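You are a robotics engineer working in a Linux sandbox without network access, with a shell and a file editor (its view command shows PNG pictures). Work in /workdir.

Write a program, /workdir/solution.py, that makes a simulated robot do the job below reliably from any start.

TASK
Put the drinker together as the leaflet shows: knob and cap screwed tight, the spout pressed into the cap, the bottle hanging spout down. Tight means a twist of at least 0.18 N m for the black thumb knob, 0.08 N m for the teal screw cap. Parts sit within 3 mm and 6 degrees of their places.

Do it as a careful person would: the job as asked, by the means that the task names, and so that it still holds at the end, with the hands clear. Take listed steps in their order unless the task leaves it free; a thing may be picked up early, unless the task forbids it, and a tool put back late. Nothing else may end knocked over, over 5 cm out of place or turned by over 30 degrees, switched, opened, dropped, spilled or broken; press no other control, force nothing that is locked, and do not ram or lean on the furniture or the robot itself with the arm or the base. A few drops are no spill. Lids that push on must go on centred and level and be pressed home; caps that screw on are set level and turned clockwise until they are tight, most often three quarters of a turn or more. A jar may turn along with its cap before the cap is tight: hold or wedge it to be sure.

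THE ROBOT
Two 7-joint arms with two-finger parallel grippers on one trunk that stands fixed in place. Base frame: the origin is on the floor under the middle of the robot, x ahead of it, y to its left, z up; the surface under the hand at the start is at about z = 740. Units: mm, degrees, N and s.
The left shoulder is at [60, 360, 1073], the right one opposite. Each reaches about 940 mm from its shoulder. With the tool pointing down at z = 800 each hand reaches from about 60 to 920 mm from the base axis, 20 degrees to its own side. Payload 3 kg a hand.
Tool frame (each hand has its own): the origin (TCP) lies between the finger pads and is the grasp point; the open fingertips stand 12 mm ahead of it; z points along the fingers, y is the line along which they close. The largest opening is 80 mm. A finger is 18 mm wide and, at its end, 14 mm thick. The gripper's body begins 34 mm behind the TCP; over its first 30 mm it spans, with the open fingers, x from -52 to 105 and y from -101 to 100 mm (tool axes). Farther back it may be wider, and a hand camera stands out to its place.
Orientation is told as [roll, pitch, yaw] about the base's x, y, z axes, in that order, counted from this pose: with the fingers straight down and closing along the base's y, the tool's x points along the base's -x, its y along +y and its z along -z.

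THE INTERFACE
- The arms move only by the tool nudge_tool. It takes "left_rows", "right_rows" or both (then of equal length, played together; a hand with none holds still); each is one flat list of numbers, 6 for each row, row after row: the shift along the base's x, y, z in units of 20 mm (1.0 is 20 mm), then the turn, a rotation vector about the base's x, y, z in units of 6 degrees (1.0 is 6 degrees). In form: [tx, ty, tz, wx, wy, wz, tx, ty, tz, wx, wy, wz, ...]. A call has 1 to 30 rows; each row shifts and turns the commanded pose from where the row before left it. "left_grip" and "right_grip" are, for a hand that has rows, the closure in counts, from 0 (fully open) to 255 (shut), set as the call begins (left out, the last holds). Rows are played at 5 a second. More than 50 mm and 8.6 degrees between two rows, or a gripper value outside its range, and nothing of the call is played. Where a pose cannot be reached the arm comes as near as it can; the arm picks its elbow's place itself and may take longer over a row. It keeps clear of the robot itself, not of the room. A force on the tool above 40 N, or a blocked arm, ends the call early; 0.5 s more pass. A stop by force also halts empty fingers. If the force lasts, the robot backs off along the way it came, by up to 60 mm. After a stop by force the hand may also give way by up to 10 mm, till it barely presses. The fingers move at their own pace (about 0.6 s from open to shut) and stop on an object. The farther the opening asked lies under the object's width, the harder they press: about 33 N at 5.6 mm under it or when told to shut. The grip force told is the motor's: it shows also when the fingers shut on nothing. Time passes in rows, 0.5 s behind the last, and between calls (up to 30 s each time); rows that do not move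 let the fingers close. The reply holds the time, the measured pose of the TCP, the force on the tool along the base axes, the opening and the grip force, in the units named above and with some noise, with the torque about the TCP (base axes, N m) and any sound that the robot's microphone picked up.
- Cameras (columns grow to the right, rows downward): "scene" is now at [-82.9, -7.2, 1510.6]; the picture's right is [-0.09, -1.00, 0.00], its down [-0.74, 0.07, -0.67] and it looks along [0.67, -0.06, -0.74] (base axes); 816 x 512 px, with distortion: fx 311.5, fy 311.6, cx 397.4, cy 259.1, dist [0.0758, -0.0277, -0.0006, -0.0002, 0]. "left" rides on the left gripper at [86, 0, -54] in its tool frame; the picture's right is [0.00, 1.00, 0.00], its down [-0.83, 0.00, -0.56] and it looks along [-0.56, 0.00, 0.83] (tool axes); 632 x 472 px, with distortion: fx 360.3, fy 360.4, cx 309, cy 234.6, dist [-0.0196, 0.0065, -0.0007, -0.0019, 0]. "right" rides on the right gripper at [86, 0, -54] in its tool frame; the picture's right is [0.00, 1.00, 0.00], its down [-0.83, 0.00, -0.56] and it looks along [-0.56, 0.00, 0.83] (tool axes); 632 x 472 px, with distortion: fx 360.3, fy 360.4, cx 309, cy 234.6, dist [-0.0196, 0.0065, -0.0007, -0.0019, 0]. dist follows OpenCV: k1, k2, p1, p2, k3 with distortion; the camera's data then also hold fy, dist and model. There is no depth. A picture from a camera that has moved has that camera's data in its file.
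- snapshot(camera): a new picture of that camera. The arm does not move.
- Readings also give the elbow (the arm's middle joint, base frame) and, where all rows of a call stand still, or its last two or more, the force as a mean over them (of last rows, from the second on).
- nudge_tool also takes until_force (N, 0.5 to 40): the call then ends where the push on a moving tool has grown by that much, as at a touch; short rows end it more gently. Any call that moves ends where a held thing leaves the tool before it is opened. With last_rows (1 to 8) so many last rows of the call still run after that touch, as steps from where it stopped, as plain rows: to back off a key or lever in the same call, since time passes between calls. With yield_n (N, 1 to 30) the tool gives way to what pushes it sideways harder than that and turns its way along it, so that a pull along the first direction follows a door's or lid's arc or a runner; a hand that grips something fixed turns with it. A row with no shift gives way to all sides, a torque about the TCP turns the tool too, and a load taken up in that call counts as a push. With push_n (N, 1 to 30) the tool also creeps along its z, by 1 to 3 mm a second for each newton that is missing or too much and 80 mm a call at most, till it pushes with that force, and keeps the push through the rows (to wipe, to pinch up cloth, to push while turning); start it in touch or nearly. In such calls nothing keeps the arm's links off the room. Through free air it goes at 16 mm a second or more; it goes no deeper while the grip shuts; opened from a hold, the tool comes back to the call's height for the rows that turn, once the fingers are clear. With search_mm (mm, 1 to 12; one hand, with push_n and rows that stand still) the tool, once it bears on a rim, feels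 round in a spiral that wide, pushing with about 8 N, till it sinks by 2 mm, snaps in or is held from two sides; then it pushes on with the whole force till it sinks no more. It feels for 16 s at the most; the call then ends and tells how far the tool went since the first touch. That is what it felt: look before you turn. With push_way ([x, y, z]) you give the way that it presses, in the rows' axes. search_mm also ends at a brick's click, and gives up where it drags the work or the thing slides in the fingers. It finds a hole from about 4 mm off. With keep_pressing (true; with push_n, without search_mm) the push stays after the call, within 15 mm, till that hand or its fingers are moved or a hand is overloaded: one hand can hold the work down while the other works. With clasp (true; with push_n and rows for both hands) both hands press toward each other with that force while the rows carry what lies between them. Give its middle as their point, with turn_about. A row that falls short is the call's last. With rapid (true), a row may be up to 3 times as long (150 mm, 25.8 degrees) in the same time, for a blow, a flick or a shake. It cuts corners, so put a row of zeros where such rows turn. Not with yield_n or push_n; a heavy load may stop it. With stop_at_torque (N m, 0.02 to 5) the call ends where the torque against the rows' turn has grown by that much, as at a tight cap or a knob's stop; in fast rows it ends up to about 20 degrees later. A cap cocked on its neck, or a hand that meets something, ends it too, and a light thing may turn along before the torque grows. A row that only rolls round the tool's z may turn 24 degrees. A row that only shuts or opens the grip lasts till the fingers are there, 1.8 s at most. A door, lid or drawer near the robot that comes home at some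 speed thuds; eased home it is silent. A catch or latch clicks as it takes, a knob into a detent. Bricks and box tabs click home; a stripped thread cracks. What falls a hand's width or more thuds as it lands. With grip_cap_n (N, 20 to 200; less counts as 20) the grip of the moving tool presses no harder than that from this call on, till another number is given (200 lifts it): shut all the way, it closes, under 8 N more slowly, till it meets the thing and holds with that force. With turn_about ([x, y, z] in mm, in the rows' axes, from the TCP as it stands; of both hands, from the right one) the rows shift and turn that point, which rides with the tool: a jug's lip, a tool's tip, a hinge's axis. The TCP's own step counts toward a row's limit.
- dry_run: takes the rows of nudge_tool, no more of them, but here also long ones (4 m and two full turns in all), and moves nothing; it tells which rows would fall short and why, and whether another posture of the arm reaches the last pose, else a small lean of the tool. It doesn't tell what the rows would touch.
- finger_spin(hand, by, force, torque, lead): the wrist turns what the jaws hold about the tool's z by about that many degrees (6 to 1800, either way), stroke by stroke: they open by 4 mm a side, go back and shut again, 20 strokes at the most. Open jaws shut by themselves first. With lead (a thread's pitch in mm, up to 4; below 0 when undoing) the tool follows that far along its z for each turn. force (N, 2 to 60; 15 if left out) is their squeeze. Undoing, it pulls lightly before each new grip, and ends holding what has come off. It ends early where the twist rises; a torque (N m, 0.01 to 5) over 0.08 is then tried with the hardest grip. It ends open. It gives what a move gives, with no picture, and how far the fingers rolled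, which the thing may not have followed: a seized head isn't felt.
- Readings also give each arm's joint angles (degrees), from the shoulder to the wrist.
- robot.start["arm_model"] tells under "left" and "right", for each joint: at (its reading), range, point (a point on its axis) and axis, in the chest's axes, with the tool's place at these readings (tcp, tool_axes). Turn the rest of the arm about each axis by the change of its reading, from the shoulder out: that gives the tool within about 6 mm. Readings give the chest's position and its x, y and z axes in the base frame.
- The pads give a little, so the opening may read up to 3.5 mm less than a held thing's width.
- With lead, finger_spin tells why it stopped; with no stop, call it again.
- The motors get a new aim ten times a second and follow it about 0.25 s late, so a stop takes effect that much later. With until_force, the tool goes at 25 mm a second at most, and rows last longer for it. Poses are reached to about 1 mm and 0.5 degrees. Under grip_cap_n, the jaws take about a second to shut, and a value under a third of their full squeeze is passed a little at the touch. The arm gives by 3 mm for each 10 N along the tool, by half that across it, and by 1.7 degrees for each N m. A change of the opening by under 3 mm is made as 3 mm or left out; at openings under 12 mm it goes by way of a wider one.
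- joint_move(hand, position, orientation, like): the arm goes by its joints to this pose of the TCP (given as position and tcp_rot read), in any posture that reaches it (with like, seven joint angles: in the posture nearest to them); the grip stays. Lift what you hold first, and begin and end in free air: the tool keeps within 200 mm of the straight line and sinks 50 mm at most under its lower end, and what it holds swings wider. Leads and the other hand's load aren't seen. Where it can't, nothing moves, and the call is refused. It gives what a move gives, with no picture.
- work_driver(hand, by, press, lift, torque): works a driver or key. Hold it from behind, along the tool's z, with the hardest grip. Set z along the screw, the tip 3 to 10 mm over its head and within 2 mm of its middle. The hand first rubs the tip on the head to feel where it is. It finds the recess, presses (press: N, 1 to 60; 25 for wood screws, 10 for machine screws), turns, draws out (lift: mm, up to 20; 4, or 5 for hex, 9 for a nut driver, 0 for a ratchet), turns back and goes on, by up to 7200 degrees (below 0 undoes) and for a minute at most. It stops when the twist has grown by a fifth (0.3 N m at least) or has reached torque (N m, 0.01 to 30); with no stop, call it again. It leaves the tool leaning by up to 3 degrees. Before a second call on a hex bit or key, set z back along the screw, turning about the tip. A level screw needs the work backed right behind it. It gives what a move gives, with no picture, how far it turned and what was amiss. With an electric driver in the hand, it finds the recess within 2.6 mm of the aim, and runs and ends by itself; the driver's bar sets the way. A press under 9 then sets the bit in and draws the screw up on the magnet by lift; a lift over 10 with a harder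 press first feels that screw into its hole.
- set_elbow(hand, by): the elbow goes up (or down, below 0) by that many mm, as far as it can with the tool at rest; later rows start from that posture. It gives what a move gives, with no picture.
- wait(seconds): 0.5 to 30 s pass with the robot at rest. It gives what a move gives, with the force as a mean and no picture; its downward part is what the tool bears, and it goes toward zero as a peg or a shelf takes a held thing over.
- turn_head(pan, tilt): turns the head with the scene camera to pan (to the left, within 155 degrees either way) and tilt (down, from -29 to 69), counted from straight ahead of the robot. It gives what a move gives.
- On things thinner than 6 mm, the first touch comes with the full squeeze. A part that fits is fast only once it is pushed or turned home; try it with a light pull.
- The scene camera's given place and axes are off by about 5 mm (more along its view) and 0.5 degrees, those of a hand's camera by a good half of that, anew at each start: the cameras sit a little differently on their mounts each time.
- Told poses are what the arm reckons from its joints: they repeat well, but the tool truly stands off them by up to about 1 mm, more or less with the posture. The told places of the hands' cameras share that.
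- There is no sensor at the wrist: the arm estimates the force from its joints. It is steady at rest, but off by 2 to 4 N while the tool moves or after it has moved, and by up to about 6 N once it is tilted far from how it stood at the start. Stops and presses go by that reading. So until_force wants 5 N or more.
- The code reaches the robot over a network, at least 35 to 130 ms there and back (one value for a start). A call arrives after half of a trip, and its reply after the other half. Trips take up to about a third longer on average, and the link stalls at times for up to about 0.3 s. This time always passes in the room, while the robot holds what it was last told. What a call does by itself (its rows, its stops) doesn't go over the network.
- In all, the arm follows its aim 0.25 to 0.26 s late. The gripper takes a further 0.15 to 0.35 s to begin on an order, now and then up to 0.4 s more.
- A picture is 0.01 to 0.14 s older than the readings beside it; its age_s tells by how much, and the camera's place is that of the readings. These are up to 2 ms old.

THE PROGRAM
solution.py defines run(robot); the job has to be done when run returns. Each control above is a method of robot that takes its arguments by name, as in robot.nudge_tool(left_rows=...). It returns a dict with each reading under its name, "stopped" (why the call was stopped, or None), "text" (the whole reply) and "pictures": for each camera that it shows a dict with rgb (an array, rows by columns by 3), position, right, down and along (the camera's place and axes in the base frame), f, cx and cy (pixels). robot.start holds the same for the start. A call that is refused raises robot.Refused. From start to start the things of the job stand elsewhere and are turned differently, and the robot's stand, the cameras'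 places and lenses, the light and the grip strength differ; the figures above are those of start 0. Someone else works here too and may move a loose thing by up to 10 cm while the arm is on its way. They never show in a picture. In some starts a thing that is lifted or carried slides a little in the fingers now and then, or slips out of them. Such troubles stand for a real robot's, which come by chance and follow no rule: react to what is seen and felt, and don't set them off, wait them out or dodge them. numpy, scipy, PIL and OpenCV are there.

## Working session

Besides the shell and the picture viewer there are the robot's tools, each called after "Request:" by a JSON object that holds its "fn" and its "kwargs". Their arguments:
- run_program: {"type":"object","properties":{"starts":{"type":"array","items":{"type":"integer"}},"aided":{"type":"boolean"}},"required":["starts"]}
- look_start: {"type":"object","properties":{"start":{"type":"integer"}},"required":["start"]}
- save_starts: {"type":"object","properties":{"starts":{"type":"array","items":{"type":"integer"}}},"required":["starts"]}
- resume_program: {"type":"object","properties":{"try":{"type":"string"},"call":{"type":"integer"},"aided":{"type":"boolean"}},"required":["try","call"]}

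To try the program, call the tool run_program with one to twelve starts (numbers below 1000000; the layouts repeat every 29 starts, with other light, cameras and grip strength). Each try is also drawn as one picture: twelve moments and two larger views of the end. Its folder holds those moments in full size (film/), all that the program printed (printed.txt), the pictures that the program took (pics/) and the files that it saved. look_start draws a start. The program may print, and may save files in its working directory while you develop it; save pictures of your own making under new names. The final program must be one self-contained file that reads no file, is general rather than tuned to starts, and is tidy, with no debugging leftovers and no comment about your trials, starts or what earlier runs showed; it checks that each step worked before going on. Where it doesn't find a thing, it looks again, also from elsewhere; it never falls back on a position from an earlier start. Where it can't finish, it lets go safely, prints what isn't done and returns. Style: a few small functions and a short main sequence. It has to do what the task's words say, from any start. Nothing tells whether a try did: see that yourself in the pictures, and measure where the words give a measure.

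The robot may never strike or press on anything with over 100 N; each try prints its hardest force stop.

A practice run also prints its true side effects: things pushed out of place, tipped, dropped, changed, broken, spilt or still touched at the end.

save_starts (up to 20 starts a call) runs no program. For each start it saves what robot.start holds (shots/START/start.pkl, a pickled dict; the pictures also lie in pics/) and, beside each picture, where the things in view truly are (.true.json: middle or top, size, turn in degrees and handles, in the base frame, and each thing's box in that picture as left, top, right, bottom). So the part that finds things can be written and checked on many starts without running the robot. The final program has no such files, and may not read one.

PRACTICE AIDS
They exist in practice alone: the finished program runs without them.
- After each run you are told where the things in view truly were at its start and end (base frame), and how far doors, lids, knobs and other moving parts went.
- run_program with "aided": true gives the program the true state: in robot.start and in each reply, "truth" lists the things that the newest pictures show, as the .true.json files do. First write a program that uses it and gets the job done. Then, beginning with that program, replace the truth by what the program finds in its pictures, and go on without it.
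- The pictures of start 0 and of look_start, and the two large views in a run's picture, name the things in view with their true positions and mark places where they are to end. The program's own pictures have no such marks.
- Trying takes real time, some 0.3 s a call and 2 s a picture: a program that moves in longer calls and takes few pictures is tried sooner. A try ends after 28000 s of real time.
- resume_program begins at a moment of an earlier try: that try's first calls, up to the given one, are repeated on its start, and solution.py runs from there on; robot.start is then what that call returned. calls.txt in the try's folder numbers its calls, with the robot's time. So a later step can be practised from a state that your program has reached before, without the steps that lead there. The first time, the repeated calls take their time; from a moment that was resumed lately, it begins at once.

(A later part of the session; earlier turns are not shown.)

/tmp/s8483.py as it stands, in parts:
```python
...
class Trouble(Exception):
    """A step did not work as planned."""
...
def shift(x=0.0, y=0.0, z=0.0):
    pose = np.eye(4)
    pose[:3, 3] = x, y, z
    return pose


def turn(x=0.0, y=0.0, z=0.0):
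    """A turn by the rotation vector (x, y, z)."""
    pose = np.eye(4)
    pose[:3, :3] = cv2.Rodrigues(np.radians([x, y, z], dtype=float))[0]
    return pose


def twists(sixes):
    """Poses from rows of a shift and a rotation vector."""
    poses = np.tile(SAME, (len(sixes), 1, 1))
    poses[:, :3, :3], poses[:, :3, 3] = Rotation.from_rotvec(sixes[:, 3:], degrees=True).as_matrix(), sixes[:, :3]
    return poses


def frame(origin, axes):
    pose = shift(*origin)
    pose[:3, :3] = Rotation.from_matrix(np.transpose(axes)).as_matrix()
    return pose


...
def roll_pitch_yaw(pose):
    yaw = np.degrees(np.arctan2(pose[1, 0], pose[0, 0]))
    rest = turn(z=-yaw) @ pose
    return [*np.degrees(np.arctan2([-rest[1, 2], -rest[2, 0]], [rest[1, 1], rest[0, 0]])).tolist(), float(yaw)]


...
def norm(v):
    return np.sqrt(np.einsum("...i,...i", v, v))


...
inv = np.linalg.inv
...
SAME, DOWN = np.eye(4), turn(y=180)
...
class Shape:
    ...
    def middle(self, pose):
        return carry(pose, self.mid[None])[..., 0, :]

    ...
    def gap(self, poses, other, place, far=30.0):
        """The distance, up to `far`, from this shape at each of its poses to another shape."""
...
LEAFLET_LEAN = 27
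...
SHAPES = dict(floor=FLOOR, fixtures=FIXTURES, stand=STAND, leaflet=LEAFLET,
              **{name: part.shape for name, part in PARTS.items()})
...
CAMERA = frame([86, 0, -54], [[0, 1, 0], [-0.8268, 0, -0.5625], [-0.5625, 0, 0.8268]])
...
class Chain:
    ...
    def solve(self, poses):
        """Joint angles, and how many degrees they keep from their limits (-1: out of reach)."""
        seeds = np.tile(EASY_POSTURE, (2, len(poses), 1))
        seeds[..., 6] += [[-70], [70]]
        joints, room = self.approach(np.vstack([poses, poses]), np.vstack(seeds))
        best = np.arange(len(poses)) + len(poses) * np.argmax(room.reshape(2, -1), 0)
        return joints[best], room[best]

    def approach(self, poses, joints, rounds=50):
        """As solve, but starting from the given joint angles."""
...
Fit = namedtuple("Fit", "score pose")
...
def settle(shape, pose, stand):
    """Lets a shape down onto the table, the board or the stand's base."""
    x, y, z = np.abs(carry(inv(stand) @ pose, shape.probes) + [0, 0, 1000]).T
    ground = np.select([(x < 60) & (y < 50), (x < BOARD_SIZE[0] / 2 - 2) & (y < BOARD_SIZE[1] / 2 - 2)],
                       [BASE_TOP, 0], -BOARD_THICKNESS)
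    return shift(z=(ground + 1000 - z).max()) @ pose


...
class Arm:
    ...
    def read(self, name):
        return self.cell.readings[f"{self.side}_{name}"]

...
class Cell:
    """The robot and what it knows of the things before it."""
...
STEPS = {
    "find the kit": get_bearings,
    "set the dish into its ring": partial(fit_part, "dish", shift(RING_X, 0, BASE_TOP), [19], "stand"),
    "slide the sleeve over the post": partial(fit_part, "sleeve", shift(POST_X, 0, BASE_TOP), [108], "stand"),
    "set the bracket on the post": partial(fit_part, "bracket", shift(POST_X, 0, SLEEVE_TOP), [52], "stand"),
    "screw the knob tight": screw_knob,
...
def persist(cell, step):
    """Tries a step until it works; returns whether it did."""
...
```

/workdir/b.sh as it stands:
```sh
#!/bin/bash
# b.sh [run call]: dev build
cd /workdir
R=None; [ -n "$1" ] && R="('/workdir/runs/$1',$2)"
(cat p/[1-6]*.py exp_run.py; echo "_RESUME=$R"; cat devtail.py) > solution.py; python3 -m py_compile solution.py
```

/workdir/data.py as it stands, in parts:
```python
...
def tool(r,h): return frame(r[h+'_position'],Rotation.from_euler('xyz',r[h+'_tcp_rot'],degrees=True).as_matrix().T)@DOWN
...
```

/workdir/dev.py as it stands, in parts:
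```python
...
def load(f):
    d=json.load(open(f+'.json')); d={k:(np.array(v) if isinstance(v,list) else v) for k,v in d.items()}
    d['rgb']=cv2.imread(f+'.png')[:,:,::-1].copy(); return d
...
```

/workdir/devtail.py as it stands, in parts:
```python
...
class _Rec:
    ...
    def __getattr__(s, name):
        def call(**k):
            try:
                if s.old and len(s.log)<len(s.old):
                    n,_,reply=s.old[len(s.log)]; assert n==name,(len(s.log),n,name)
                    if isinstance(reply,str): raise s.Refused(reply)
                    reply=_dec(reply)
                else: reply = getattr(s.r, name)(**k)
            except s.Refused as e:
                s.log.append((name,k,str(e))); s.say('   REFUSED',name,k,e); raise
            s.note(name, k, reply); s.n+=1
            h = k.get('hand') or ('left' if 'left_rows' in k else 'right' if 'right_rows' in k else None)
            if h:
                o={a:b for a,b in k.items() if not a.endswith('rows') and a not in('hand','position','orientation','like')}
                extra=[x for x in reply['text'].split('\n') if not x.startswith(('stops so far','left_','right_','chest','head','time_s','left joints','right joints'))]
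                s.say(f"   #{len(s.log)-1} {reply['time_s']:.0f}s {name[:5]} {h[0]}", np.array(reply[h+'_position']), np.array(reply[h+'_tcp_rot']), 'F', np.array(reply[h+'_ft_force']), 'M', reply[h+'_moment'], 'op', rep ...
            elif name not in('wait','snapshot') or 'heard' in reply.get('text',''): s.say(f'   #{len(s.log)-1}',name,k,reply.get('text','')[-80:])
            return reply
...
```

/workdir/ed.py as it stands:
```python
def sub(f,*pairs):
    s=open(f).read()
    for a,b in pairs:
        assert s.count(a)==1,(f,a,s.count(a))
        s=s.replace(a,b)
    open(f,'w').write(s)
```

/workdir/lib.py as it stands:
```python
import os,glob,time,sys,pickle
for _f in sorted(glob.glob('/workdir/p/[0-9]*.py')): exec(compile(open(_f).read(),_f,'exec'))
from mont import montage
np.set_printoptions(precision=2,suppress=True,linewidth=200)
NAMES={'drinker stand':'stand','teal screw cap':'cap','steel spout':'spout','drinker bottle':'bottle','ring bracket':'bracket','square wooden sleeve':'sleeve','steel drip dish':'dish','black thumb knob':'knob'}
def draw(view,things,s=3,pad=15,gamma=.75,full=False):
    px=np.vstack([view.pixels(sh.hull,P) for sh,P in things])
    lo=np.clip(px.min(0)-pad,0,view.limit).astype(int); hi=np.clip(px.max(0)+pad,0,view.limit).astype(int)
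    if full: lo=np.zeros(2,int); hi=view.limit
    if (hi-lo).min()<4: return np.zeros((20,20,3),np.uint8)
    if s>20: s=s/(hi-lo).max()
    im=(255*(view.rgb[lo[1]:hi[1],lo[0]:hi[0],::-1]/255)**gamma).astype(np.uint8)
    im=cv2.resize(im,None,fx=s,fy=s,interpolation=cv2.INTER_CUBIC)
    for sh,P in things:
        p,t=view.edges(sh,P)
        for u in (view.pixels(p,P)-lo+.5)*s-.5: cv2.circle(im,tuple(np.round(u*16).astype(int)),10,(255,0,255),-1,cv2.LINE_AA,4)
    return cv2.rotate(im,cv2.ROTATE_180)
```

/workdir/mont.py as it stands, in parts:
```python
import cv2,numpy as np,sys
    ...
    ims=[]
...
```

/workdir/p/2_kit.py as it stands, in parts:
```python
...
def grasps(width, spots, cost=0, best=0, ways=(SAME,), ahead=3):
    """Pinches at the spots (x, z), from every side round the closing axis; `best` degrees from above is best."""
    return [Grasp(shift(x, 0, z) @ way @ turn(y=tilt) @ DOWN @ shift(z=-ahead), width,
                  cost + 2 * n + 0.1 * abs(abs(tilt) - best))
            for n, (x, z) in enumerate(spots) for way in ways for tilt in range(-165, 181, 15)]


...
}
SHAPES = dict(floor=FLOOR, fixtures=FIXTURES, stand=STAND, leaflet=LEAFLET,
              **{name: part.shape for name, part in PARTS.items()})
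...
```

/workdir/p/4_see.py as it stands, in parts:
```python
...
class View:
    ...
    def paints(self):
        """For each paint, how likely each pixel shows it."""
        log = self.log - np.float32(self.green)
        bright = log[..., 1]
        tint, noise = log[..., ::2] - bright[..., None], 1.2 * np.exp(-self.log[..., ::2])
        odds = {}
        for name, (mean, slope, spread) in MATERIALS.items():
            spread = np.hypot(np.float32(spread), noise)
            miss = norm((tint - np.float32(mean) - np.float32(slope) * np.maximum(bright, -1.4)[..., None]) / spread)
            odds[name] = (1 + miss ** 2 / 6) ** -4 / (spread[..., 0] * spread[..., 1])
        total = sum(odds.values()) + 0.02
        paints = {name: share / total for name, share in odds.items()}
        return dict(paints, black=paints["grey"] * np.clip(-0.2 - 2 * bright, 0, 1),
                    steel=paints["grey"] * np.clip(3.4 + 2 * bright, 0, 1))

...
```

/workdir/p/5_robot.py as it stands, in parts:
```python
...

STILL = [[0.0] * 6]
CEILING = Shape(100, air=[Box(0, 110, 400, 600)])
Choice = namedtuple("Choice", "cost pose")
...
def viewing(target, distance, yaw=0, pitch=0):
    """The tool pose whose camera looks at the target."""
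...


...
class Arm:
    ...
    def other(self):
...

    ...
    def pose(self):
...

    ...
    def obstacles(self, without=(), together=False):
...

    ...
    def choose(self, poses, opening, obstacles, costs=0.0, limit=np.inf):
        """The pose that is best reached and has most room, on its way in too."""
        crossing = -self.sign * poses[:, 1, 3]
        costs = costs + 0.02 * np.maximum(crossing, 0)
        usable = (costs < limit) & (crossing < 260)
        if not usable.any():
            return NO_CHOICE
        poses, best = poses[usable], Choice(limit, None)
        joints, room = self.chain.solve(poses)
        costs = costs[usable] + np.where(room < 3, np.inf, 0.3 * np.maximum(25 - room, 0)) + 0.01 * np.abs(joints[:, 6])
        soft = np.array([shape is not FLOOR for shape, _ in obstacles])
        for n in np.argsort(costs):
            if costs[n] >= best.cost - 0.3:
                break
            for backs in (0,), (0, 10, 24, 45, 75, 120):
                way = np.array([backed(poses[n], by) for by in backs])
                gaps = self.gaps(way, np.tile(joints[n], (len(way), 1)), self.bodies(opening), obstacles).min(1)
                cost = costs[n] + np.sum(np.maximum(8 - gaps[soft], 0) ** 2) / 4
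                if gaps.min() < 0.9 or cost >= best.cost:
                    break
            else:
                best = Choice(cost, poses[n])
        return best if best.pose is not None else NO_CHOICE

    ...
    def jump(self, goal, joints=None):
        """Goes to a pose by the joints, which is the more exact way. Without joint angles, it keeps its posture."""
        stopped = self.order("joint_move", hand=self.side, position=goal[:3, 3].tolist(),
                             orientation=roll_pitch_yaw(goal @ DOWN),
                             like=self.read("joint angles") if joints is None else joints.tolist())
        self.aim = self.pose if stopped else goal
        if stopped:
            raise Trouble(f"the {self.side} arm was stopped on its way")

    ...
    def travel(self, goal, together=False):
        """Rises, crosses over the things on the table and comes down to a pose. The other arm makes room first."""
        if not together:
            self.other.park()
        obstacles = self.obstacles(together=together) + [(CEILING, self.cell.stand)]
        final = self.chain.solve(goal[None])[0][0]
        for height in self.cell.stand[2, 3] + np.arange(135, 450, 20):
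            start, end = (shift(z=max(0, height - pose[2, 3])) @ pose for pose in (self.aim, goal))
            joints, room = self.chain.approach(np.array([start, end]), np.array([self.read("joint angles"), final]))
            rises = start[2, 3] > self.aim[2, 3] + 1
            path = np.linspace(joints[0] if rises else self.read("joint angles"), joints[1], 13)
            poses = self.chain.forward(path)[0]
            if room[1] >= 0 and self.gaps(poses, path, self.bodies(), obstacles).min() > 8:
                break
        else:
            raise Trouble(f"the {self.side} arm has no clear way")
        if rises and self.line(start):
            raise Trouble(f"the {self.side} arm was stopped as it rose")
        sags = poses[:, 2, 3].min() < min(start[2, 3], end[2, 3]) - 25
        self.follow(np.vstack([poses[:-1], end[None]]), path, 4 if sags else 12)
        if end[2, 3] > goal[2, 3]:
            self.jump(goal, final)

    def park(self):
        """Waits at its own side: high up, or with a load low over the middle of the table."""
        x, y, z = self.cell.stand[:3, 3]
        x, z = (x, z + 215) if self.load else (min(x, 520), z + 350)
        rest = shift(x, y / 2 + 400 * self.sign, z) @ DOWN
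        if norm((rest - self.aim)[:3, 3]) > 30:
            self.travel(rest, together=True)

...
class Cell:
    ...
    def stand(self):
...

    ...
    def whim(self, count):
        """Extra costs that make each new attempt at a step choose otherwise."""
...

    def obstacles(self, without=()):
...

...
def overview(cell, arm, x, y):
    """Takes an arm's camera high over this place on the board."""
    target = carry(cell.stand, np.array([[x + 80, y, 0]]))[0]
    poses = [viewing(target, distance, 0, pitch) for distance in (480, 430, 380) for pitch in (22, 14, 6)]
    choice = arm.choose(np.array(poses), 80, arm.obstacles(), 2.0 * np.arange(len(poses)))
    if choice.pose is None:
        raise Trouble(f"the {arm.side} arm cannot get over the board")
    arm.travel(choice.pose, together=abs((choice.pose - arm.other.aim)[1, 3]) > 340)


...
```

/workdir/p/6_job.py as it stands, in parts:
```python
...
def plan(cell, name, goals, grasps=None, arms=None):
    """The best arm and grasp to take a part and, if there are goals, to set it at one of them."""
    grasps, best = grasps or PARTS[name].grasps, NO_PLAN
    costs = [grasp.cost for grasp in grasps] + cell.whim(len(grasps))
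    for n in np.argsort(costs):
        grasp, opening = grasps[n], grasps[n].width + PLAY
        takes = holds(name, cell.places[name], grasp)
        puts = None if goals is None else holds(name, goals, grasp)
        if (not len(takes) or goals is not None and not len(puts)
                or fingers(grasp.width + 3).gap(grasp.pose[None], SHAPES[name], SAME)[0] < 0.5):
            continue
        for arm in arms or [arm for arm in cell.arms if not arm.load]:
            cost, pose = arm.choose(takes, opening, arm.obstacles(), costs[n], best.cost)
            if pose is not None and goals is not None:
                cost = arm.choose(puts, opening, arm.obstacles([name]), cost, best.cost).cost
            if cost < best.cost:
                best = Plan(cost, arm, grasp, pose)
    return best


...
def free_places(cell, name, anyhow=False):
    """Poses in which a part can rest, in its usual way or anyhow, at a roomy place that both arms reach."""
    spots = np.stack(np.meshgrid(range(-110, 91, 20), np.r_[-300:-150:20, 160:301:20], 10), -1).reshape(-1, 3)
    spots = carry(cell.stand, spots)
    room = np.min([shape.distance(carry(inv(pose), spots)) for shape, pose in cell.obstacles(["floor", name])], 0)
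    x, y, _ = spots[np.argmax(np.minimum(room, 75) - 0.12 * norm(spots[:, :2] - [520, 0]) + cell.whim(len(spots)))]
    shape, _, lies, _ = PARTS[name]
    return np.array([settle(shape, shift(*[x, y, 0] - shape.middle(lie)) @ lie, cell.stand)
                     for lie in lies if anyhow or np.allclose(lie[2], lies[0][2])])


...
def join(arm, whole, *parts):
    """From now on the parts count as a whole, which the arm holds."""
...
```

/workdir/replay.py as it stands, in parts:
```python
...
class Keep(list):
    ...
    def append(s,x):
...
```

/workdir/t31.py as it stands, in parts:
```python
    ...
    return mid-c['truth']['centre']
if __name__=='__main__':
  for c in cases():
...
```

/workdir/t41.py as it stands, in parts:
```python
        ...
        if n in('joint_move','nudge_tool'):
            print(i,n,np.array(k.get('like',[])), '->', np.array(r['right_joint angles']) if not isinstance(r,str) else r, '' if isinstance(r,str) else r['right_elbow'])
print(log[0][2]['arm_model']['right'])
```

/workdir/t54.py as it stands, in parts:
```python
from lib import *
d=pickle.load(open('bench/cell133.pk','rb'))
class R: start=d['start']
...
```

```bash
cd /workdir && python3 - <<'E'
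from ed import sub
sub('p/4_see.py',('''        return dict(paints, black=paints["grey"] * np.clip(-0.2 - 2 * bright, 0, 1),
                    steel=paints["grey"] * np.clip(3.4 + 2 * bright, 0, 1))''','''        glare = np.clip((self.rgb.min(2) - 205) / 25, 0, 1)
        return dict(paints, black=paints["grey"] * np.clip(-0.2 - 2 * bright, 0, 1),
                    steel=np.maximum(paints["grey"] * np.clip(3.4 + 2 * bright, 0, 1), glare))'''))
sub('p/5_robot.py',('''        joints, room = self.chain.solve(poses)
        costs = costs[usable] + np.where(room < 3, np.inf, 0.3 * np.maximum(25 - room, 0)) + 0.01 * np.abs(joints[:, 6])
''','''        joints, room = self.chain.solve(poses)
        raised = np.array([shift(z=max(0, self.cell.stand[2, 3] + CROSSING - pose[2, 3])) @ pose for pose in poses])
        room = np.minimum(room, self.chain.approach(raised, joints, 20)[1])
        costs = costs[usable] + np.where(room < 3, np.inf, 0.3 * np.maximum(25 - room, 0)) + 0.01 * np.abs(joints[:, 6])
'''),
('''STILL = [[0.0] * 6]
''','''STILL, CROSSING = [[0.0] * 6], 135
'''),
('np.arange(135, 450, 20)','np.arange(CROSSING, 450, 20)'),
('''            self.other.park()
''','''            self.other.park(self.aim[1, 3], goal[1, 3])
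'''),
('''    def park(self):
        """Waits at its own side: high up, or with a load low over the middle of the table."""
        x, y, z = self.cell.stand[:3, 3]
        x, z = (x, z + 215) if self.load else (min(x, 520), z + 350)
        rest = shift(x, y / 2 + 400 * self.sign, z) @ DOWN
''','''    def park(self, *needed):
        """Waits at its own side, clear of the y that the other hand needs: high up, or low if it has a load."""
        x, y, z = self.cell.stand[:3, 3]
        x, z = (x, z + 215) if self.load else (min(x, 520), z + 350)
        rest = shift(x, self.sign * max([400 + self.sign * y / 2] + [260 + self.sign * y for y in needed]), z) @ DOWN
'''))
sub('p/2_kit.py',('''for way in ways for tilt in range(-165, 181, 15)]''','''for way in ways for tilt in (-9, 9, *range(-165, 181, 15))]'''))
sub('p/6_job.py',('''arm.choose(takes, opening, arm.obstacles(), costs[n], best.cost)''','''arm.choose(takes, opening, arm.obstacles(), costs[n] + cell.whim(len(takes)), best.cost)'''))
E
python3 - <<'E'
import json,glob
for s in range(29):
    T={}
    for f in glob.glob(f'/workdir/shots/{s}/pics/*.true.json'):
        d=json.load(open(f))
        for t in (d if isinstance(d,list) else d['things']): T[t['name']]=t
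    if s==0: print(T['ring bracket'])
    st=T['drinker stand']['centre']
    print(s,st[:2],' '.join(f"{n.split()[-1][:3]}({t['centre'][0]-st[0]:.0f},{t['centre'][1]-st[1]:.0f})" for n,t in sorted(T.items()) if 'stand' not in n and 'board' not in n))
E
```

```text
{'name': 'ring bracket', 'centre': [526.0, 190.0, 773.0], 'size': [52.0, 94.0, 32.0], 'yaw': 78.0, 'tilt': 0, 'foot_top_z': [757.0, 789.0], 'box': [313, 38, 373, 144]}
0 [573.0, -40.0] kno(115,-14) bot(-125,-179) lea(302,-42) bra(-47,230) sle(-32,303) dis(113,223) spo(17,-320) cap(58,-255)
1 [523.0, -40.0] kno(96,-7) bot(-62,-147) lea(309,20) bra(69,341) sle(-119,-76) dis(-89,172) spo(135,-169) cap(-135,87)
2 [573.0, 10.0] kno(134,202) bot(-108,-116) lea(288,17) bra(-95,238) sle(46,-181) dis(-119,32) spo(-128,-29) cap(96,-21)
3 [573.0, 10.0] kno(-36,204) bot(55,-284) lea(298,-15) bra(74,238) sle(143,191) dis(-34,138) spo(-146,-95) cap(66,-98)
4 [573.0, -40.0] kno(117,142) bot(-20,161) lea(298,10) bra(-45,256) sle(119,16) dis(-137,-95) spo(-25,-84) cap(-69,-216)
5 [673.0, 10.0] kno(-97,-39) bot(-7,-117) bra(68,216) sle(-54,150) dis(120,-73) spo(-108,-116) cap(30,127)
6 [473.0, -90.0] kno(-42,222) bot(-69,-313) lea(282,32) bra(159,306) sle(-119,114) dis(-9,154) spo(121,-3) cap(-118,-164)
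7 [523.0, 10.0] kno(-7,301) bot(-145,23) lea(290,-12) bra(-99,236) sle(0,-160) dis(60,229) spo(66,-297) cap(-2,84)
8 [623.0, -90.0] kno(92,98) bot(-75,-212) lea(293,-17) bra(-59,207) sle(99,-180) dis(-137,63) spo(131,-57) cap(53,-241)
9 [623.0, 60.0] kno(107,259) bot(63,-187) bra(2,356) sle(-46,96) dis(-108,-60) spo(137,-94) cap(-84,-223)
10 [523.0, 10.0] kno(133,77) bot(17,-175) lea(311,-14) bra(-140,177) sle(212,261) dis(-26,180) spo(139,26) cap(100,-274)
11 [623.0, -40.0] kno(131,268) bot(54,116) lea(289,-103) bra(6,340) sle(127,-103) dis(110,45) spo(-106,-36) cap(63,-287)
12 [623.0, 10.0] kno(121,268) bot(-30,109) lea(293,98) bra(-31,308) sle(-93,22) dis(-74,184) spo(137,-115) cap(52,-265)
13 [623.0, -40.0] kno(-135,105) bot(126,-9) bra(180,275) sle(-85,254) dis(-112,34) spo(-128,-54) cap(48,-206)Traceback (most recent call last):
  File "<stdin>", line 8, in <module>
KeyError: 'drinker stand'
```

```bash
cd /workdir && cat > mock.py <<'E'
"""mock.py first last: the motion logic on random layouts with ideal perception"""
from lib import *
import traceback
START=pickle.load(open('bench/cell133.pk','rb'))['start']
class Fake:
    class Refused(Exception): pass
    def __init__(s): s.start=dict(START); s.r=dict(START); s.notes=[]; s.width=None; s.n=0
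    def put(s,side,P,like):
        arm=s.cell.arms[side=='right']; j,room=arm.chain.approach(P[None],np.array([like],float),30)
        if room[0]<0: s.notes.append(f'unreach {side} {P[:3,3].round()} {np.round(roll_pitch_yaw(P@DOWN))} in {[f.name for f in traceback.extract_stack()[-7:-3]]}')
        s.r[side+'_position']=P[:3,3].tolist(); s.r[side+'_tcp_rot']=roll_pitch_yaw(P@DOWN); s.r[side+'_joint angles']=j[0].tolist()
    def reply(s,stopped=None): s.n+=1; return dict(s.r,stopped=stopped,heard='snap')
    def joint_move(s,hand,position,orientation,like):
        s.put(hand,frame(position,Rotation.from_euler('xyz',orientation,degrees=True).as_matrix().T)@DOWN,like); return s.reply()
    def nudge_tool(s,**k):
        side='left' if 'left_rows' in k else 'right'; arm=s.cell.arms[side=='right']
        w=np.reshape(k[side+'_rows'],(-1,6)).sum(0)*[20,20,20,6,6,6]
        if np.abs(w).max()>0:
            P=arm.pose; Q=turn(*w[3:])@P; Q[:3,3]=P[:3,3]+w[:3]; s.put(side,Q,arm.read('joint angles'))
        if side+'_grip' in k: g=k[side+'_grip']; s.r[side+'_opening']=s.width if g==255 else 80*(1-g/255)
        return s.reply()
    def finger_spin(s,hand,**k): s.r[hand+'_opening']=s.width+13; return s.reply('twist')
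    def wait(s,**k): return s.reply()
class V:
    def __init__(s,eye): s.eye=eye; s.screens=[None,None]
Arm.look=lambda s:V((s.pose@CAMERA)[:3,3])
judge=lambda shape,poses,*a,**k:Fit(1,poses[0])
refine=lambda shape,pose,*a,**k:Fit(1,pose)
in_hand=lambda shape,tool,grasp,views:Fit(1,tool@inv(grasp))
find_loose_parts=lambda *a:None
measure=lambda cell,name,views:Fit(1,settle(SHAPES[name],cell.places[name],cell.stand))
_clasp=clasp
def clasp(arm,name,grasp,pose): arm.cell.robot.width=grasp.width-1; _clasp(arm,name,grasp,pose)
_re=rearrange
def rearrange(cell,name): cell.robot.notes.append('re-'+name); _re(cell,name)
def _ti(s,m): Exception.__init__(s,m); ROB.notes.append('T:'+m)
Trouble.__init__=_ti
def layout(seed):
    rng=np.random.default_rng(seed); S=shift(rng.choice([473,523,523,573,573,623,623,673]),rng.choice([-90,-40,10,60,110]),757)
    P=dict(floor=S,fixtures=S,stand=S,leaflet=S@shift(rng.uniform(195,225),rng.uniform(-100,100),-17)@turn(z=rng.uniform(-8,8))@turn(y=LEAFLET_LEAN))
    span=dict(bracket=(-100,360),sleeve=(-190,350),bottle=(-320,170),dish=(-110,330),knob=(-50,340),cap=(-300,130),spout=(-330,60))
    for n,(a,b) in span.items():
        while 1:
            lie=turn(z=rng.uniform(0,360))@(turn(y=90) if n=='spout' else turn(y=-18) if n=='bracket' else SAME)
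            p=settle(SHAPES[n],S@shift(rng.uniform(-140,140),rng.uniform(a,b),0)@shift(*-SHAPES[n].middle(lie))@lie,S)
            if all(SHAPES[n].gap(p[None],SHAPES[m],q)[0]>(12 if m in('fixtures','stand') else 25) for m,q in P.items() if m!='floor'): P[n]=p; break
    return P
def one(seed):
    global ROB
    ROB=Fake(); cell=ROB.cell=Cell(ROB); cell.places=layout(seed); t=time.time()
    todo=list(STEPS)[1:]; import io,contextlib
    with contextlib.redirect_stdout(io.StringIO()):
        for a in cell.arms: a.park()
        while todo and persist(cell,STEPS[todo[0]]): todo.pop(0)
    from collections import Counter
    print(seed,cell.stand[:2,3],'OK' if not todo else 'FAIL '+todo[0],ROB.n,f'{time.time()-t:.0f}s',dict(Counter(ROB.notes)) or '',flush=True)
    return cell
if __name__=='__main__':
    for seed in range(int(sys.argv[1]),int(sys.argv[2])):
        try: one(seed)
        except Exception: print(seed,traceback.format_exc()[-400:])
E
export OMP_NUM_THREADS=1; (timeout 500 python3 mock.py 0 12 > m0.txt 2>&1 &) ; timeout 500 python3 mock.py 12 24 > m1.txt 2>&1; sleep 20; cut -c1-330 m0.txt m1.txt
```

```text
0 e
    share, pose = refine(shape, pose, views, spread, axes, reaches)
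                  ~~~~~~^^^^^^^^^^^^^^^^^^^^^^^^^^^^^^^^^^^^^^^^^^^
  File "/workdir/p/4_see.py", line 169, in refine
    x, share = adjust([(view, view.edges(shape, pose), partial(posed, view=view)) for view in views], spread, reaches)
                              ^^^^^^^^^^
AttributeError: 'V' object has no attribute 'edges'

1 e
    share, pose = refine(shape, pose, views, spread, axes, reaches)
                  ~~~~~~^^^^^^^^^^^^^^^^^^^^^^^^^^^^^^^^^^^^^^^^^^^
  File "/workdir/p/4_see.py", line 169, in refine
    x, share = adjust([(view, view.edges(shape, pose), partial(posed, view=view)) for view in views], spread, reaches)
                              ^^^^^^^^^^
AttributeError: 'V' object has no attribute 'edges'

2 e
    share, pose = refine(shape, pose, views, spread, axes, reaches)
                  ~~~~~~^^^^^^^^^^^^^^^^^^^^^^^^^^^^^^^^^^^^^^^^^^^
  File "/workdir/p/4_see.py", line 169, in refine
    x, share = adjust([(view, view.edges(shape, pose), partial(posed, view=view)) for view in views], spread, reaches)
                              ^^^^^^^^^^
AttributeError: 'V' object has no attribute 'edges'

3 e
    share, pose = refine(shape, pose, views, spread, axes, reaches)
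                  ~~~~~~^^^^^^^^^^^^^^^^^^^^^^^^^^^^^^^^^^^^^^^^^^^
  File "/workdir/p/4_see.py", line 169, in refine
    x, share = adjust([(view, view.edges(shape, pose), partial(posed, view=view)) for view in views], spread, reaches)
                              ^^^^^^^^^^
AttributeError: 'V' object has no attribute 'edges'

4 e
    share, pose = refine(shape, pose, views, spread, axes, reaches)
                  ~~~~~~^^^^^^^^^^^^^^^^^^^^^^^^^^^^^^^^^^^^^^^^^^^
  File "/workdir/p/4_see.py", line 169, in refine
    x, share = adjust([(view, view.edges(shape, pose), partial(posed, view=view)) for view in views], spread, reaches)
                              ^^^^^^^^^^
AttributeError: 'V' object has no attribute 'edges'

5 e
    share, pose = refine(shape, pose, views, spread, axes, reaches)
                  ~~~~~~^^^^^^^^^^^^^^^^^^^^^^^^^^^^^^^^^^^^^^^^^^^
  File "/workdir/p/4_see.py", line 169, in refine
    x, share = adjust([(view, view.edges(shape, pose), partial(posed, view=view)) for view in views], spread, reaches)
                              ^^^^^^^^^^
AttributeError: 'V' object has no attribute 'edges'

6 e
    share, pose = refine(shape, pose, views, spread, axes, reaches)
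                  ~~~~~~^^^^^^^^^^^^^^^^^^^^^^^^^^^^^^^^^^^^^^^^^^^
  File "/workdir/p/4_see.py", line 169, in refine
    x, share = adjust([(view, view.edges(shape, pose), partial(posed, view=view)) for view in views], spread, reaches)
                              ^^^^^^^^^^
AttributeError: 'V' object has no attribute 'edges'

7 e
    share, pose = refine(shape, pose, views, spread, axes, reaches)
                  ~~~~~~^^^^^^^^^^^^^^^^^^^^^^^^^^^^^^^^^^^^^^^^^^^
  File "/workdir/p/4_see.py", line 169, in refine
    x, share = adjust([(view, view.edges(shape, pose), partial(posed, view=view)) for view in views], spread, reaches)
                              ^^^^^^^^^^
AttributeError: 'V' object has no attribute 'edges'

8 e
    share, pose = refine(shape, pose, views, spread, axes, reaches)
                  ~~~~~~^^^^^^^^^^^^^^^^^^^^^^^^^^^^^^^^^^^^^^^^^^^
  File "/workdir/p/4_see.py", line 169, in refine
    x, share = adjust([(view, view.edges(shape, pose), partial(posed, view=view)) for view in views], spread, reaches)
                              ^^^^^^^^^^
AttributeError: 'V' object has no attribute 'edges'

9 e
    share, pose = refine(shape, pose, views, spread, axes, reaches)
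                  ~~~~~~^^^^^^^^^^^^^^^^^^^^^^^^^^^^^^^^^^^^^^^^^^^
  File "/workdir/p/4_see.py", line 169, in refine
    x, share = adjust([(view, view.edges(shape, pose), partial(posed, view=view)) for view in views], spread, reaches)
                              ^^^^^^^^^^
AttributeError: 'V' object has no attribute 'edges'

10 e
    share, pose = refine(shape, pose, views, spread, axes, reaches)
                  ~~~~~~^^^^^^^^^^^^^^^^^^^^^^^^^^^^^^^^^^^^^^^^^^^
  File "/workdir/p/4_see.py", line 169, in refine
    x, share = adjust([(view, view.edges(shape, pose), partial(posed, view=view)) for view in views], spread, reaches)
                              ^^^^^^^^^^
AttributeError: 'V' object has no attribute 'edges'

11 e
    share, pose = refine(shape, pose, views, spread, axes, reaches)
                  ~~~~~~^^^^^^^^^^^^^^^^^^^^^^^^^^^^^^^^^^^^^^^^^^^
  File "/workdir/p/4_see.py", line 169, in refine
    x, share = adjust([(view, view.edges(shape, pose), partial(posed, view=view)) for view in views], spread, reaches)
                              ^^^^^^^^^^
AttributeError: 'V' object has no attribute 'edges'

12 e
    share, pose = refine(shape, pose, views, spread, axes, reaches)
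                  ~~~~~~^^^^^^^^^^^^^^^^^^^^^^^^^^^^^^^^^^^^^^^^^^^
  File "/workdir/p/4_see.py", line 169, in refine
    x, share = adjust([(view, view.edges(shape, pose), partial(posed, view=view)) for view in views], spread, reaches)
                              ^^^^^^^^^^
AttributeError: 'V' object has no attribute 'edges'

13 e
    share, pose = refine(shape, pose, views, spread, axes, reaches)
                  ~~~~~~^^^^^^^^^^^^^^^^^^^^^^^^^^^^^^^^^^^^^^^^^^^
  File "/workdir/p/4_see.py", line 169, in refine
    x, share = adjust([(view, view.edges(shape, pose), partial(posed, view=view)) for view in views], spread, reaches)
                              ^^^^^^^^^^
AttributeError: 'V' object has no attribute 'edges'

14 e
    share, pose = refine(shape, pose, views, spread, axes, reaches)
                  ~~~~~~^^^^^^^^^^^^^^^^^^^^^^^^^^^^^^^^^^^^^^^^^^^
  File "/workdir/p/4_see.py", line 169, in refine
    x, share = adjust([(view, view.edges(shape, pose), partial(posed, view=view)) for view in views], spread, reaches)
                              ^^^^^^^^^^
AttributeError: 'V' object has no attribute 'edges'

15 e
    share, pose = refine(shape, pose, views, spread, axes, reaches)
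                  ~~~~~~^^^^^^^^^^^^^^^^^^^^^^^^^^^^^^^^^^^^^^^^^^^
  File "/workdir/p/4_see.py", line 169, in refine
    x, share = adjust([(view, view.edges(shape, pose), partial(posed, view=view)) for view in views], spread, reaches)
                              ^^^^^^^^^^
AttributeError: 'V' object has no attribute 'edges'

16 e
    share, pose = refine(shape, pose, views, spread, axes, reaches)
                  ~~~~~~^^^^^^^^^^^^^^^^^^^^^^^^^^^^^^^^^^^^^^^^^^^
  File "/workdir/p/4_see.py", line 169, in refine
    x, share = adjust([(view, view.edges(shape, pose), partial(posed, view=view)) for view in views], spread, reaches)
                              ^^^^^^^^^^
AttributeError: 'V' object has no attribute 'edges'

17 e
    share, pose = refine(shape, pose, views, spread, axes, reaches)
                  ~~~~~~^^^^^^^^^^^^^^^^^^^^^^^^^^^^^^^^^^^^^^^^^^^
  File "/workdir/p/4_see.py", line 169, in refine
    x, share = adjust([(view, view.edges(shape, pose), partial(posed, view=view)) for view in views], spread, reaches)
                              ^^^^^^^^^^
AttributeError: 'V' object has no attribute 'edges'

18 e
    share, pose = refine(shape, pose, views, spread, axes, reaches)
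                  ~~~~~~^^^^^^^^^^^^^^^^^^^^^^^^^^^^^^^^^^^^^^^^^^^
  File "/workdir/p/4_see.py", line 169, in refine
    x, share = adjust([(view, view.edges(shape, pose), partial(posed, view=view)) for view in views], spread, reaches)
                              ^^^^^^^^^^
AttributeError: 'V' object has no attribute 'edges'

19 e
    share, pose = refine(shape, pose, views, spread, axes, reaches)
                  ~~~~~~^^^^^^^^^^^^^^^^^^^^^^^^^^^^^^^^^^^^^^^^^^^
  File "/workdir/p/4_see.py", line 169, in refine
    x, share = adjust([(view, view.edges(shape, pose), partial(posed, view=view)) for view in views], spread, reaches)
                              ^^^^^^^^^^
AttributeError: 'V' object has no attribute 'edges'

20 e
    share, pose = refine(shape, pose, views, spread, axes, reaches)
                  ~~~~~~^^^^^^^^^^^^^^^^^^^^^^^^^^^^^^^^^^^^^^^^^^^
  File "/workdir/p/4_see.py", line 169, in refine
    x, share = adjust([(view, view.edges(shape, pose), partial(posed, view=view)) for view in views], spread, reaches)
                              ^^^^^^^^^^
AttributeError: 'V' object has no attribute 'edges'

21 e
    share, pose = refine(shape, pose, views, spread, axes, reaches)
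                  ~~~~~~^^^^^^^^^^^^^^^^^^^^^^^^^^^^^^^^^^^^^^^^^^^
  File "/workdir/p/4_see.py", line 169, in refine
    x, share = adjust([(view, view.edges(shape, pose), partial(posed, view=view)) for view in views], spread, reaches)
                              ^^^^^^^^^^
AttributeError: 'V' object has no attribute 'edges'

22 e
    share, pose = refine(shape, pose, views, spread, axes, reaches)
                  ~~~~~~^^^^^^^^^^^^^^^^^^^^^^^^^^^^^^^^^^^^^^^^^^^
  File "/workdir/p/4_see.py", line 169, in refine
    x, share = adjust([(view, view.edges(shape, pose), partial(posed, view=view)) for view in views], spread, reaches)
                              ^^^^^^^^^^
AttributeError: 'V' object has no attribute 'edges'

23 e
    share, pose = refine(shape, pose, views, spread, axes, reaches)
                  ~~~~~~^^^^^^^^^^^^^^^^^^^^^^^^^^^^^^^^^^^^^^^^^^^
  File "/workdir/p/4_see.py", line 169, in refine
    x, share = adjust([(view, view.edges(shape, pose), partial(posed, view=view)) for view in views], spread, reaches)
                              ^^^^^^^^^^
AttributeError: 'V' object has no attribute 'edges'
```

```bash
cd /workdir && sed -i 's|^from lib import \*|exec(open("/workdir/lib.py").read())|' mock.py && export OMP_NUM_THREADS=1 && timeout 200 python3 mock.py 0 2 2>&1 | cut -c1-330 | tail -12
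```

```text
0 [623.  60.] OK 205 18s {'re-bottle': 1}
1 [573.  10.] OK 185 15s 
```

```bash
cd /workdir && export OMP_NUM_THREADS=1; (timeout 560 python3 mock.py 2 30 > m0.txt 2>&1 &) ; timeout 560 python3 mock.py 30 58 > m1.txt 2>&1; sleep 5; cat m0.txt m1.txt | wc -l; cat m0.txt m1.txt | grep -v 's $' | cut -c1-300 | head -50
```

```text
48
4 [623. 110.] OK 245 34s {'re-sleeve': 1, 're-bottle': 1, 're-cap': 1}
5 [623. 110.] OK 204 19s {'re-spout': 1}
9 [573. 110.] OK 205 22s {'re-bottle': 1}
10 [623. 110.] OK 223 23s {'re-bottle': 1, 're-cap': 1}
11 [523. -90.] OK 212 34s {'re-spout': 1}
12 [573. -40.] OK 207 22s {'re-spout': 1}
13 [673. 110.] FAIL press the spout into the cap 167 14s {'T:the right arm cannot get over the board': 10}
14 [523. 110.] OK 204 18s {'re-bottle': 1}
15 [673.  60.] OK 226 23s {'re-bottle': 1, 're-spout': 1}
16 [573.  10.] OK 224 25s {'re-bottle': 1, 're-spout': 1}
17 [623. 110.] OK 204 28s {'re-cap': 1}
18 [673. -40.] OK 208 21s {'re-bottle': 1}
19 [573.  10.] OK 203 20s {'re-bottle': 1}
20 [673. -40.] OK 208 22s {'re-bottle': 1}
22 [623. -40.] OK 225 23s {'re-bottle': 1, 're-spout': 1}
23 [473.  60.] OK 208 23s {'re-knob': 1}
25 [573. -90.] OK 210 22s {'re-cap': 1}
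30 [473. -40.] OK 298 37s {'re-bottle': 1, 're-cap': 4, 'T:the cap cannot be taken the right way': 1}
31 [573. 110.] OK 205 29s {'re-sleeve': 1}
32 [673. -90.] OK 209 29s {'re-sleeve': 1, "unreach right [766. -31. 932.] [-0.  9. 62.] in ['bring', 'travel', 'line', 'play']": 1}
33 [673.  10.] OK 205 22s {'re-bottle': 1}
34 [473. -90.] OK 209 22s {'re-cap': 1}
35 [473. -40.] OK 228 29s {'re-bottle': 1, 're-spout': 1}
37 [523.  60.] OK 205 23s {'re-spout': 1}
39 [673.  10.] OK 206 24s {'re-sleeve': 1}
41 [623. 110.] OK 227 28s {'re-bottle': 1, 're-cap': 1}
42 [473.  60.] OK 204 23s {'re-spout': 1}
43 [573.  60.] OK 207 18s {'re-bottle': 1}
44 [623. -90.] OK 212 24s {'re-spout': 1}
45 [673.  10.] OK 204 18s {'re-bottle': 1}
46 [573. 110.] OK 205 21s {'re-spout': 1}
47 [473.  60.] OK 204 20s {'re-cap': 1}
48 [523. -40.] OK 206 21s {'re-spout': 1}
49 [473. -40.] OK 251 30s {'re-bottle': 1, 're-cap': 1, 're-spout': 1}
51 [573. 110.] OK 224 34s {'re-bottle': 1, 're-spout': 1}
52 [673.  60.] OK 224 18s {'re-bottle': 1, 're-spout': 1}
```

```bash
cd /workdir && python3 - <<'E'
from ed import sub
sub('p/5_robot.py',('for distance in (480, 430, 380) for pitch in (22, 14, 6)]','for distance in (480, 430, 380) for pitch in (22, 14, 6, -6, -18)]'),
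('''    poses = [viewing(target, distance, 0, pitch) for distance in (480, 430, 380) for pitch in (22, 14, 6, -6, -18)]
    choice = arm.choose(np.array(poses), 80, arm.obstacles(), 2.0 * np.arange(len(poses)))''',
'''    ways = np.array([(distance, pitch) for distance in (480, 430, 380) for pitch in (22, 14, 6, -6, -18)])
    poses = np.array([viewing(target, distance, 0, pitch) for distance, pitch in ways])
    choice = arm.choose(poses, 80, arm.obstacles(), (ways[0] - ways) @ [0.12, 0.25])'''))
E
cat > t55.py <<'E'
import sys
exec(open('mock.py').read().split("if __name__")[0])
_p=plan
def plan(cell,name,goals,grasps=None,arms=None):
    w=_p(cell,name,goals,grasps,arms)
    if name in sys.argv[2].split(','): print(' plan',name,cell.places[name][:3,3].round(),'goal',None if goals is None else np.reshape(goals,(-1,4,4))[0,:3,3].round(),arms and [a.side for a in arms],w.arm and (w.arm.side,round(w.cost,1)))
    return w
c=one(int(sys.argv[1]))
E
export OMP_NUM_THREADS=1; timeout 100 python3 t55.py 30 cap,bottle & timeout 100 python3 t55.py 13 spout; wait
```

```text
13 [673. 110.] OK 188 13s 
30 [473. -40.] OK 298 30s {'re-bottle': 1, 're-cap': 4, 'T:the cap cannot be taken the right way': 1}
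```

```bash
cd /workdir && sed -i 's/sys.argv\[2\].split/ARG.split/; s/^import sys$/import sys; ARG=sys.argv[2]/; s/print(. plan/sys.stderr.write(str(( " plan/' t55.py && cat > t55.py <<'E'
import sys; ARG=sys.argv[2]
exec(open('mock.py').read().split("if __name__")[0])
_p=plan
def plan(cell,name,goals,grasps=None,arms=None):
    w=_p(cell,name,goals,grasps,arms)
    if name in ARG.split(','): print(' plan',name,cell.places[name][:3,3].round(),'goal',None if goals is None else np.reshape(goals,(-1,4,4))[0,:3,3].round(),arms and [a.side for a in arms],w.arm and (w.arm.side,round(w.cost,1)),file=sys.stderr)
    return w
c=one(int(sys.argv[1]))
E
export OMP_NUM_THREADS=1; timeout 100 python3 t55.py 30 cap,bottle
```

```text
30 [473. -40.] OK 298 29s {'re-bottle': 1, 're-cap': 4, 'T:the cap cannot be taken the right way': 1} plan bottle [ 603. -147.  756.] goal [443. 120. 756.] None ('right', np.float64(7.5))
 plan cap [ 417. -270.  757.] goal [443. 120. 850.] ['right'] None
 plan cap [ 417. -270.  757.] goal [ 443. -200.  757.] None ('right', np.float64(5.5))
 plan cap [ 443. -200.  757.] goal [443. 120. 850.] ['right'] None
 plan cap [ 443. -200.  757.] goal [ 443. -200.  757.] None ('right', np.float64(4.3))
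 plan cap [ 443. -200.  757.] goal [443. 120. 850.] ['right'] None
 plan cap [ 443. -200.  757.] goal [ 443. -200.  757.] None ('right', np.float64(4.3))
 plan cap [ 443. -200.  757.] goal [443. 120. 850.] ['right'] None
 plan cap [ 443. -200.  757.] goal [ 463. -200.  757.] None ('right', np.float64(6.6))
 plan cap [ 463. -200.  757.] goal [443. 120. 850.] ['right'] ('right', np.float64(14.1))
```

```bash
cd /workdir && python3 - <<'E'
from ed import sub
sub('p/6_job.py',('''    x, y, _ = spots[np.argmax(np.minimum(room, 75) - 0.12 * norm(spots[:, :2] - [520, 0]) + cell.whim(len(spots)))]
''','''    ease = sum(np.minimum(arm.chain.solve(twists(np.c_[spots, 0 * spots]) @ DOWN)[1], 10) for arm in cell.arms)
    merits = np.minimum(room, 75) + 2 * ease - 0.12 * norm(spots[:, :2] - [520, 0])
    x, y, _ = spots[np.argmax(merits + cell.whim(len(spots)))]
'''))
E
./b.sh; export OMP_NUM_THREADS=1; timeout 100 python3 t55.py 30 cap,bottle; (timeout 1700 python3 mock.py 58 130 > m0.txt 2>&1 &) ; (timeout 1700 python3 mock.py 130 200 > m1.txt 2>&1 &)
```

```text
30 [473. -40.] OK 228 24s {'re-bottle': 1, 're-cap': 1} plan bottle [ 603. -147.  756.] goal [443. 120. 756.] None ('right', np.float64(7.5))
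 plan cap [ 417. -270.  757.] goal [443. 120. 850.] ['right'] None
 plan cap [ 417. -270.  757.] goal [ 483. -200.  757.] None ('right', np.float64(5.3))
 plan cap [ 483. -200.  757.] goal [443. 120. 850.] ['right'] ('right', np.float64(10.6))
```

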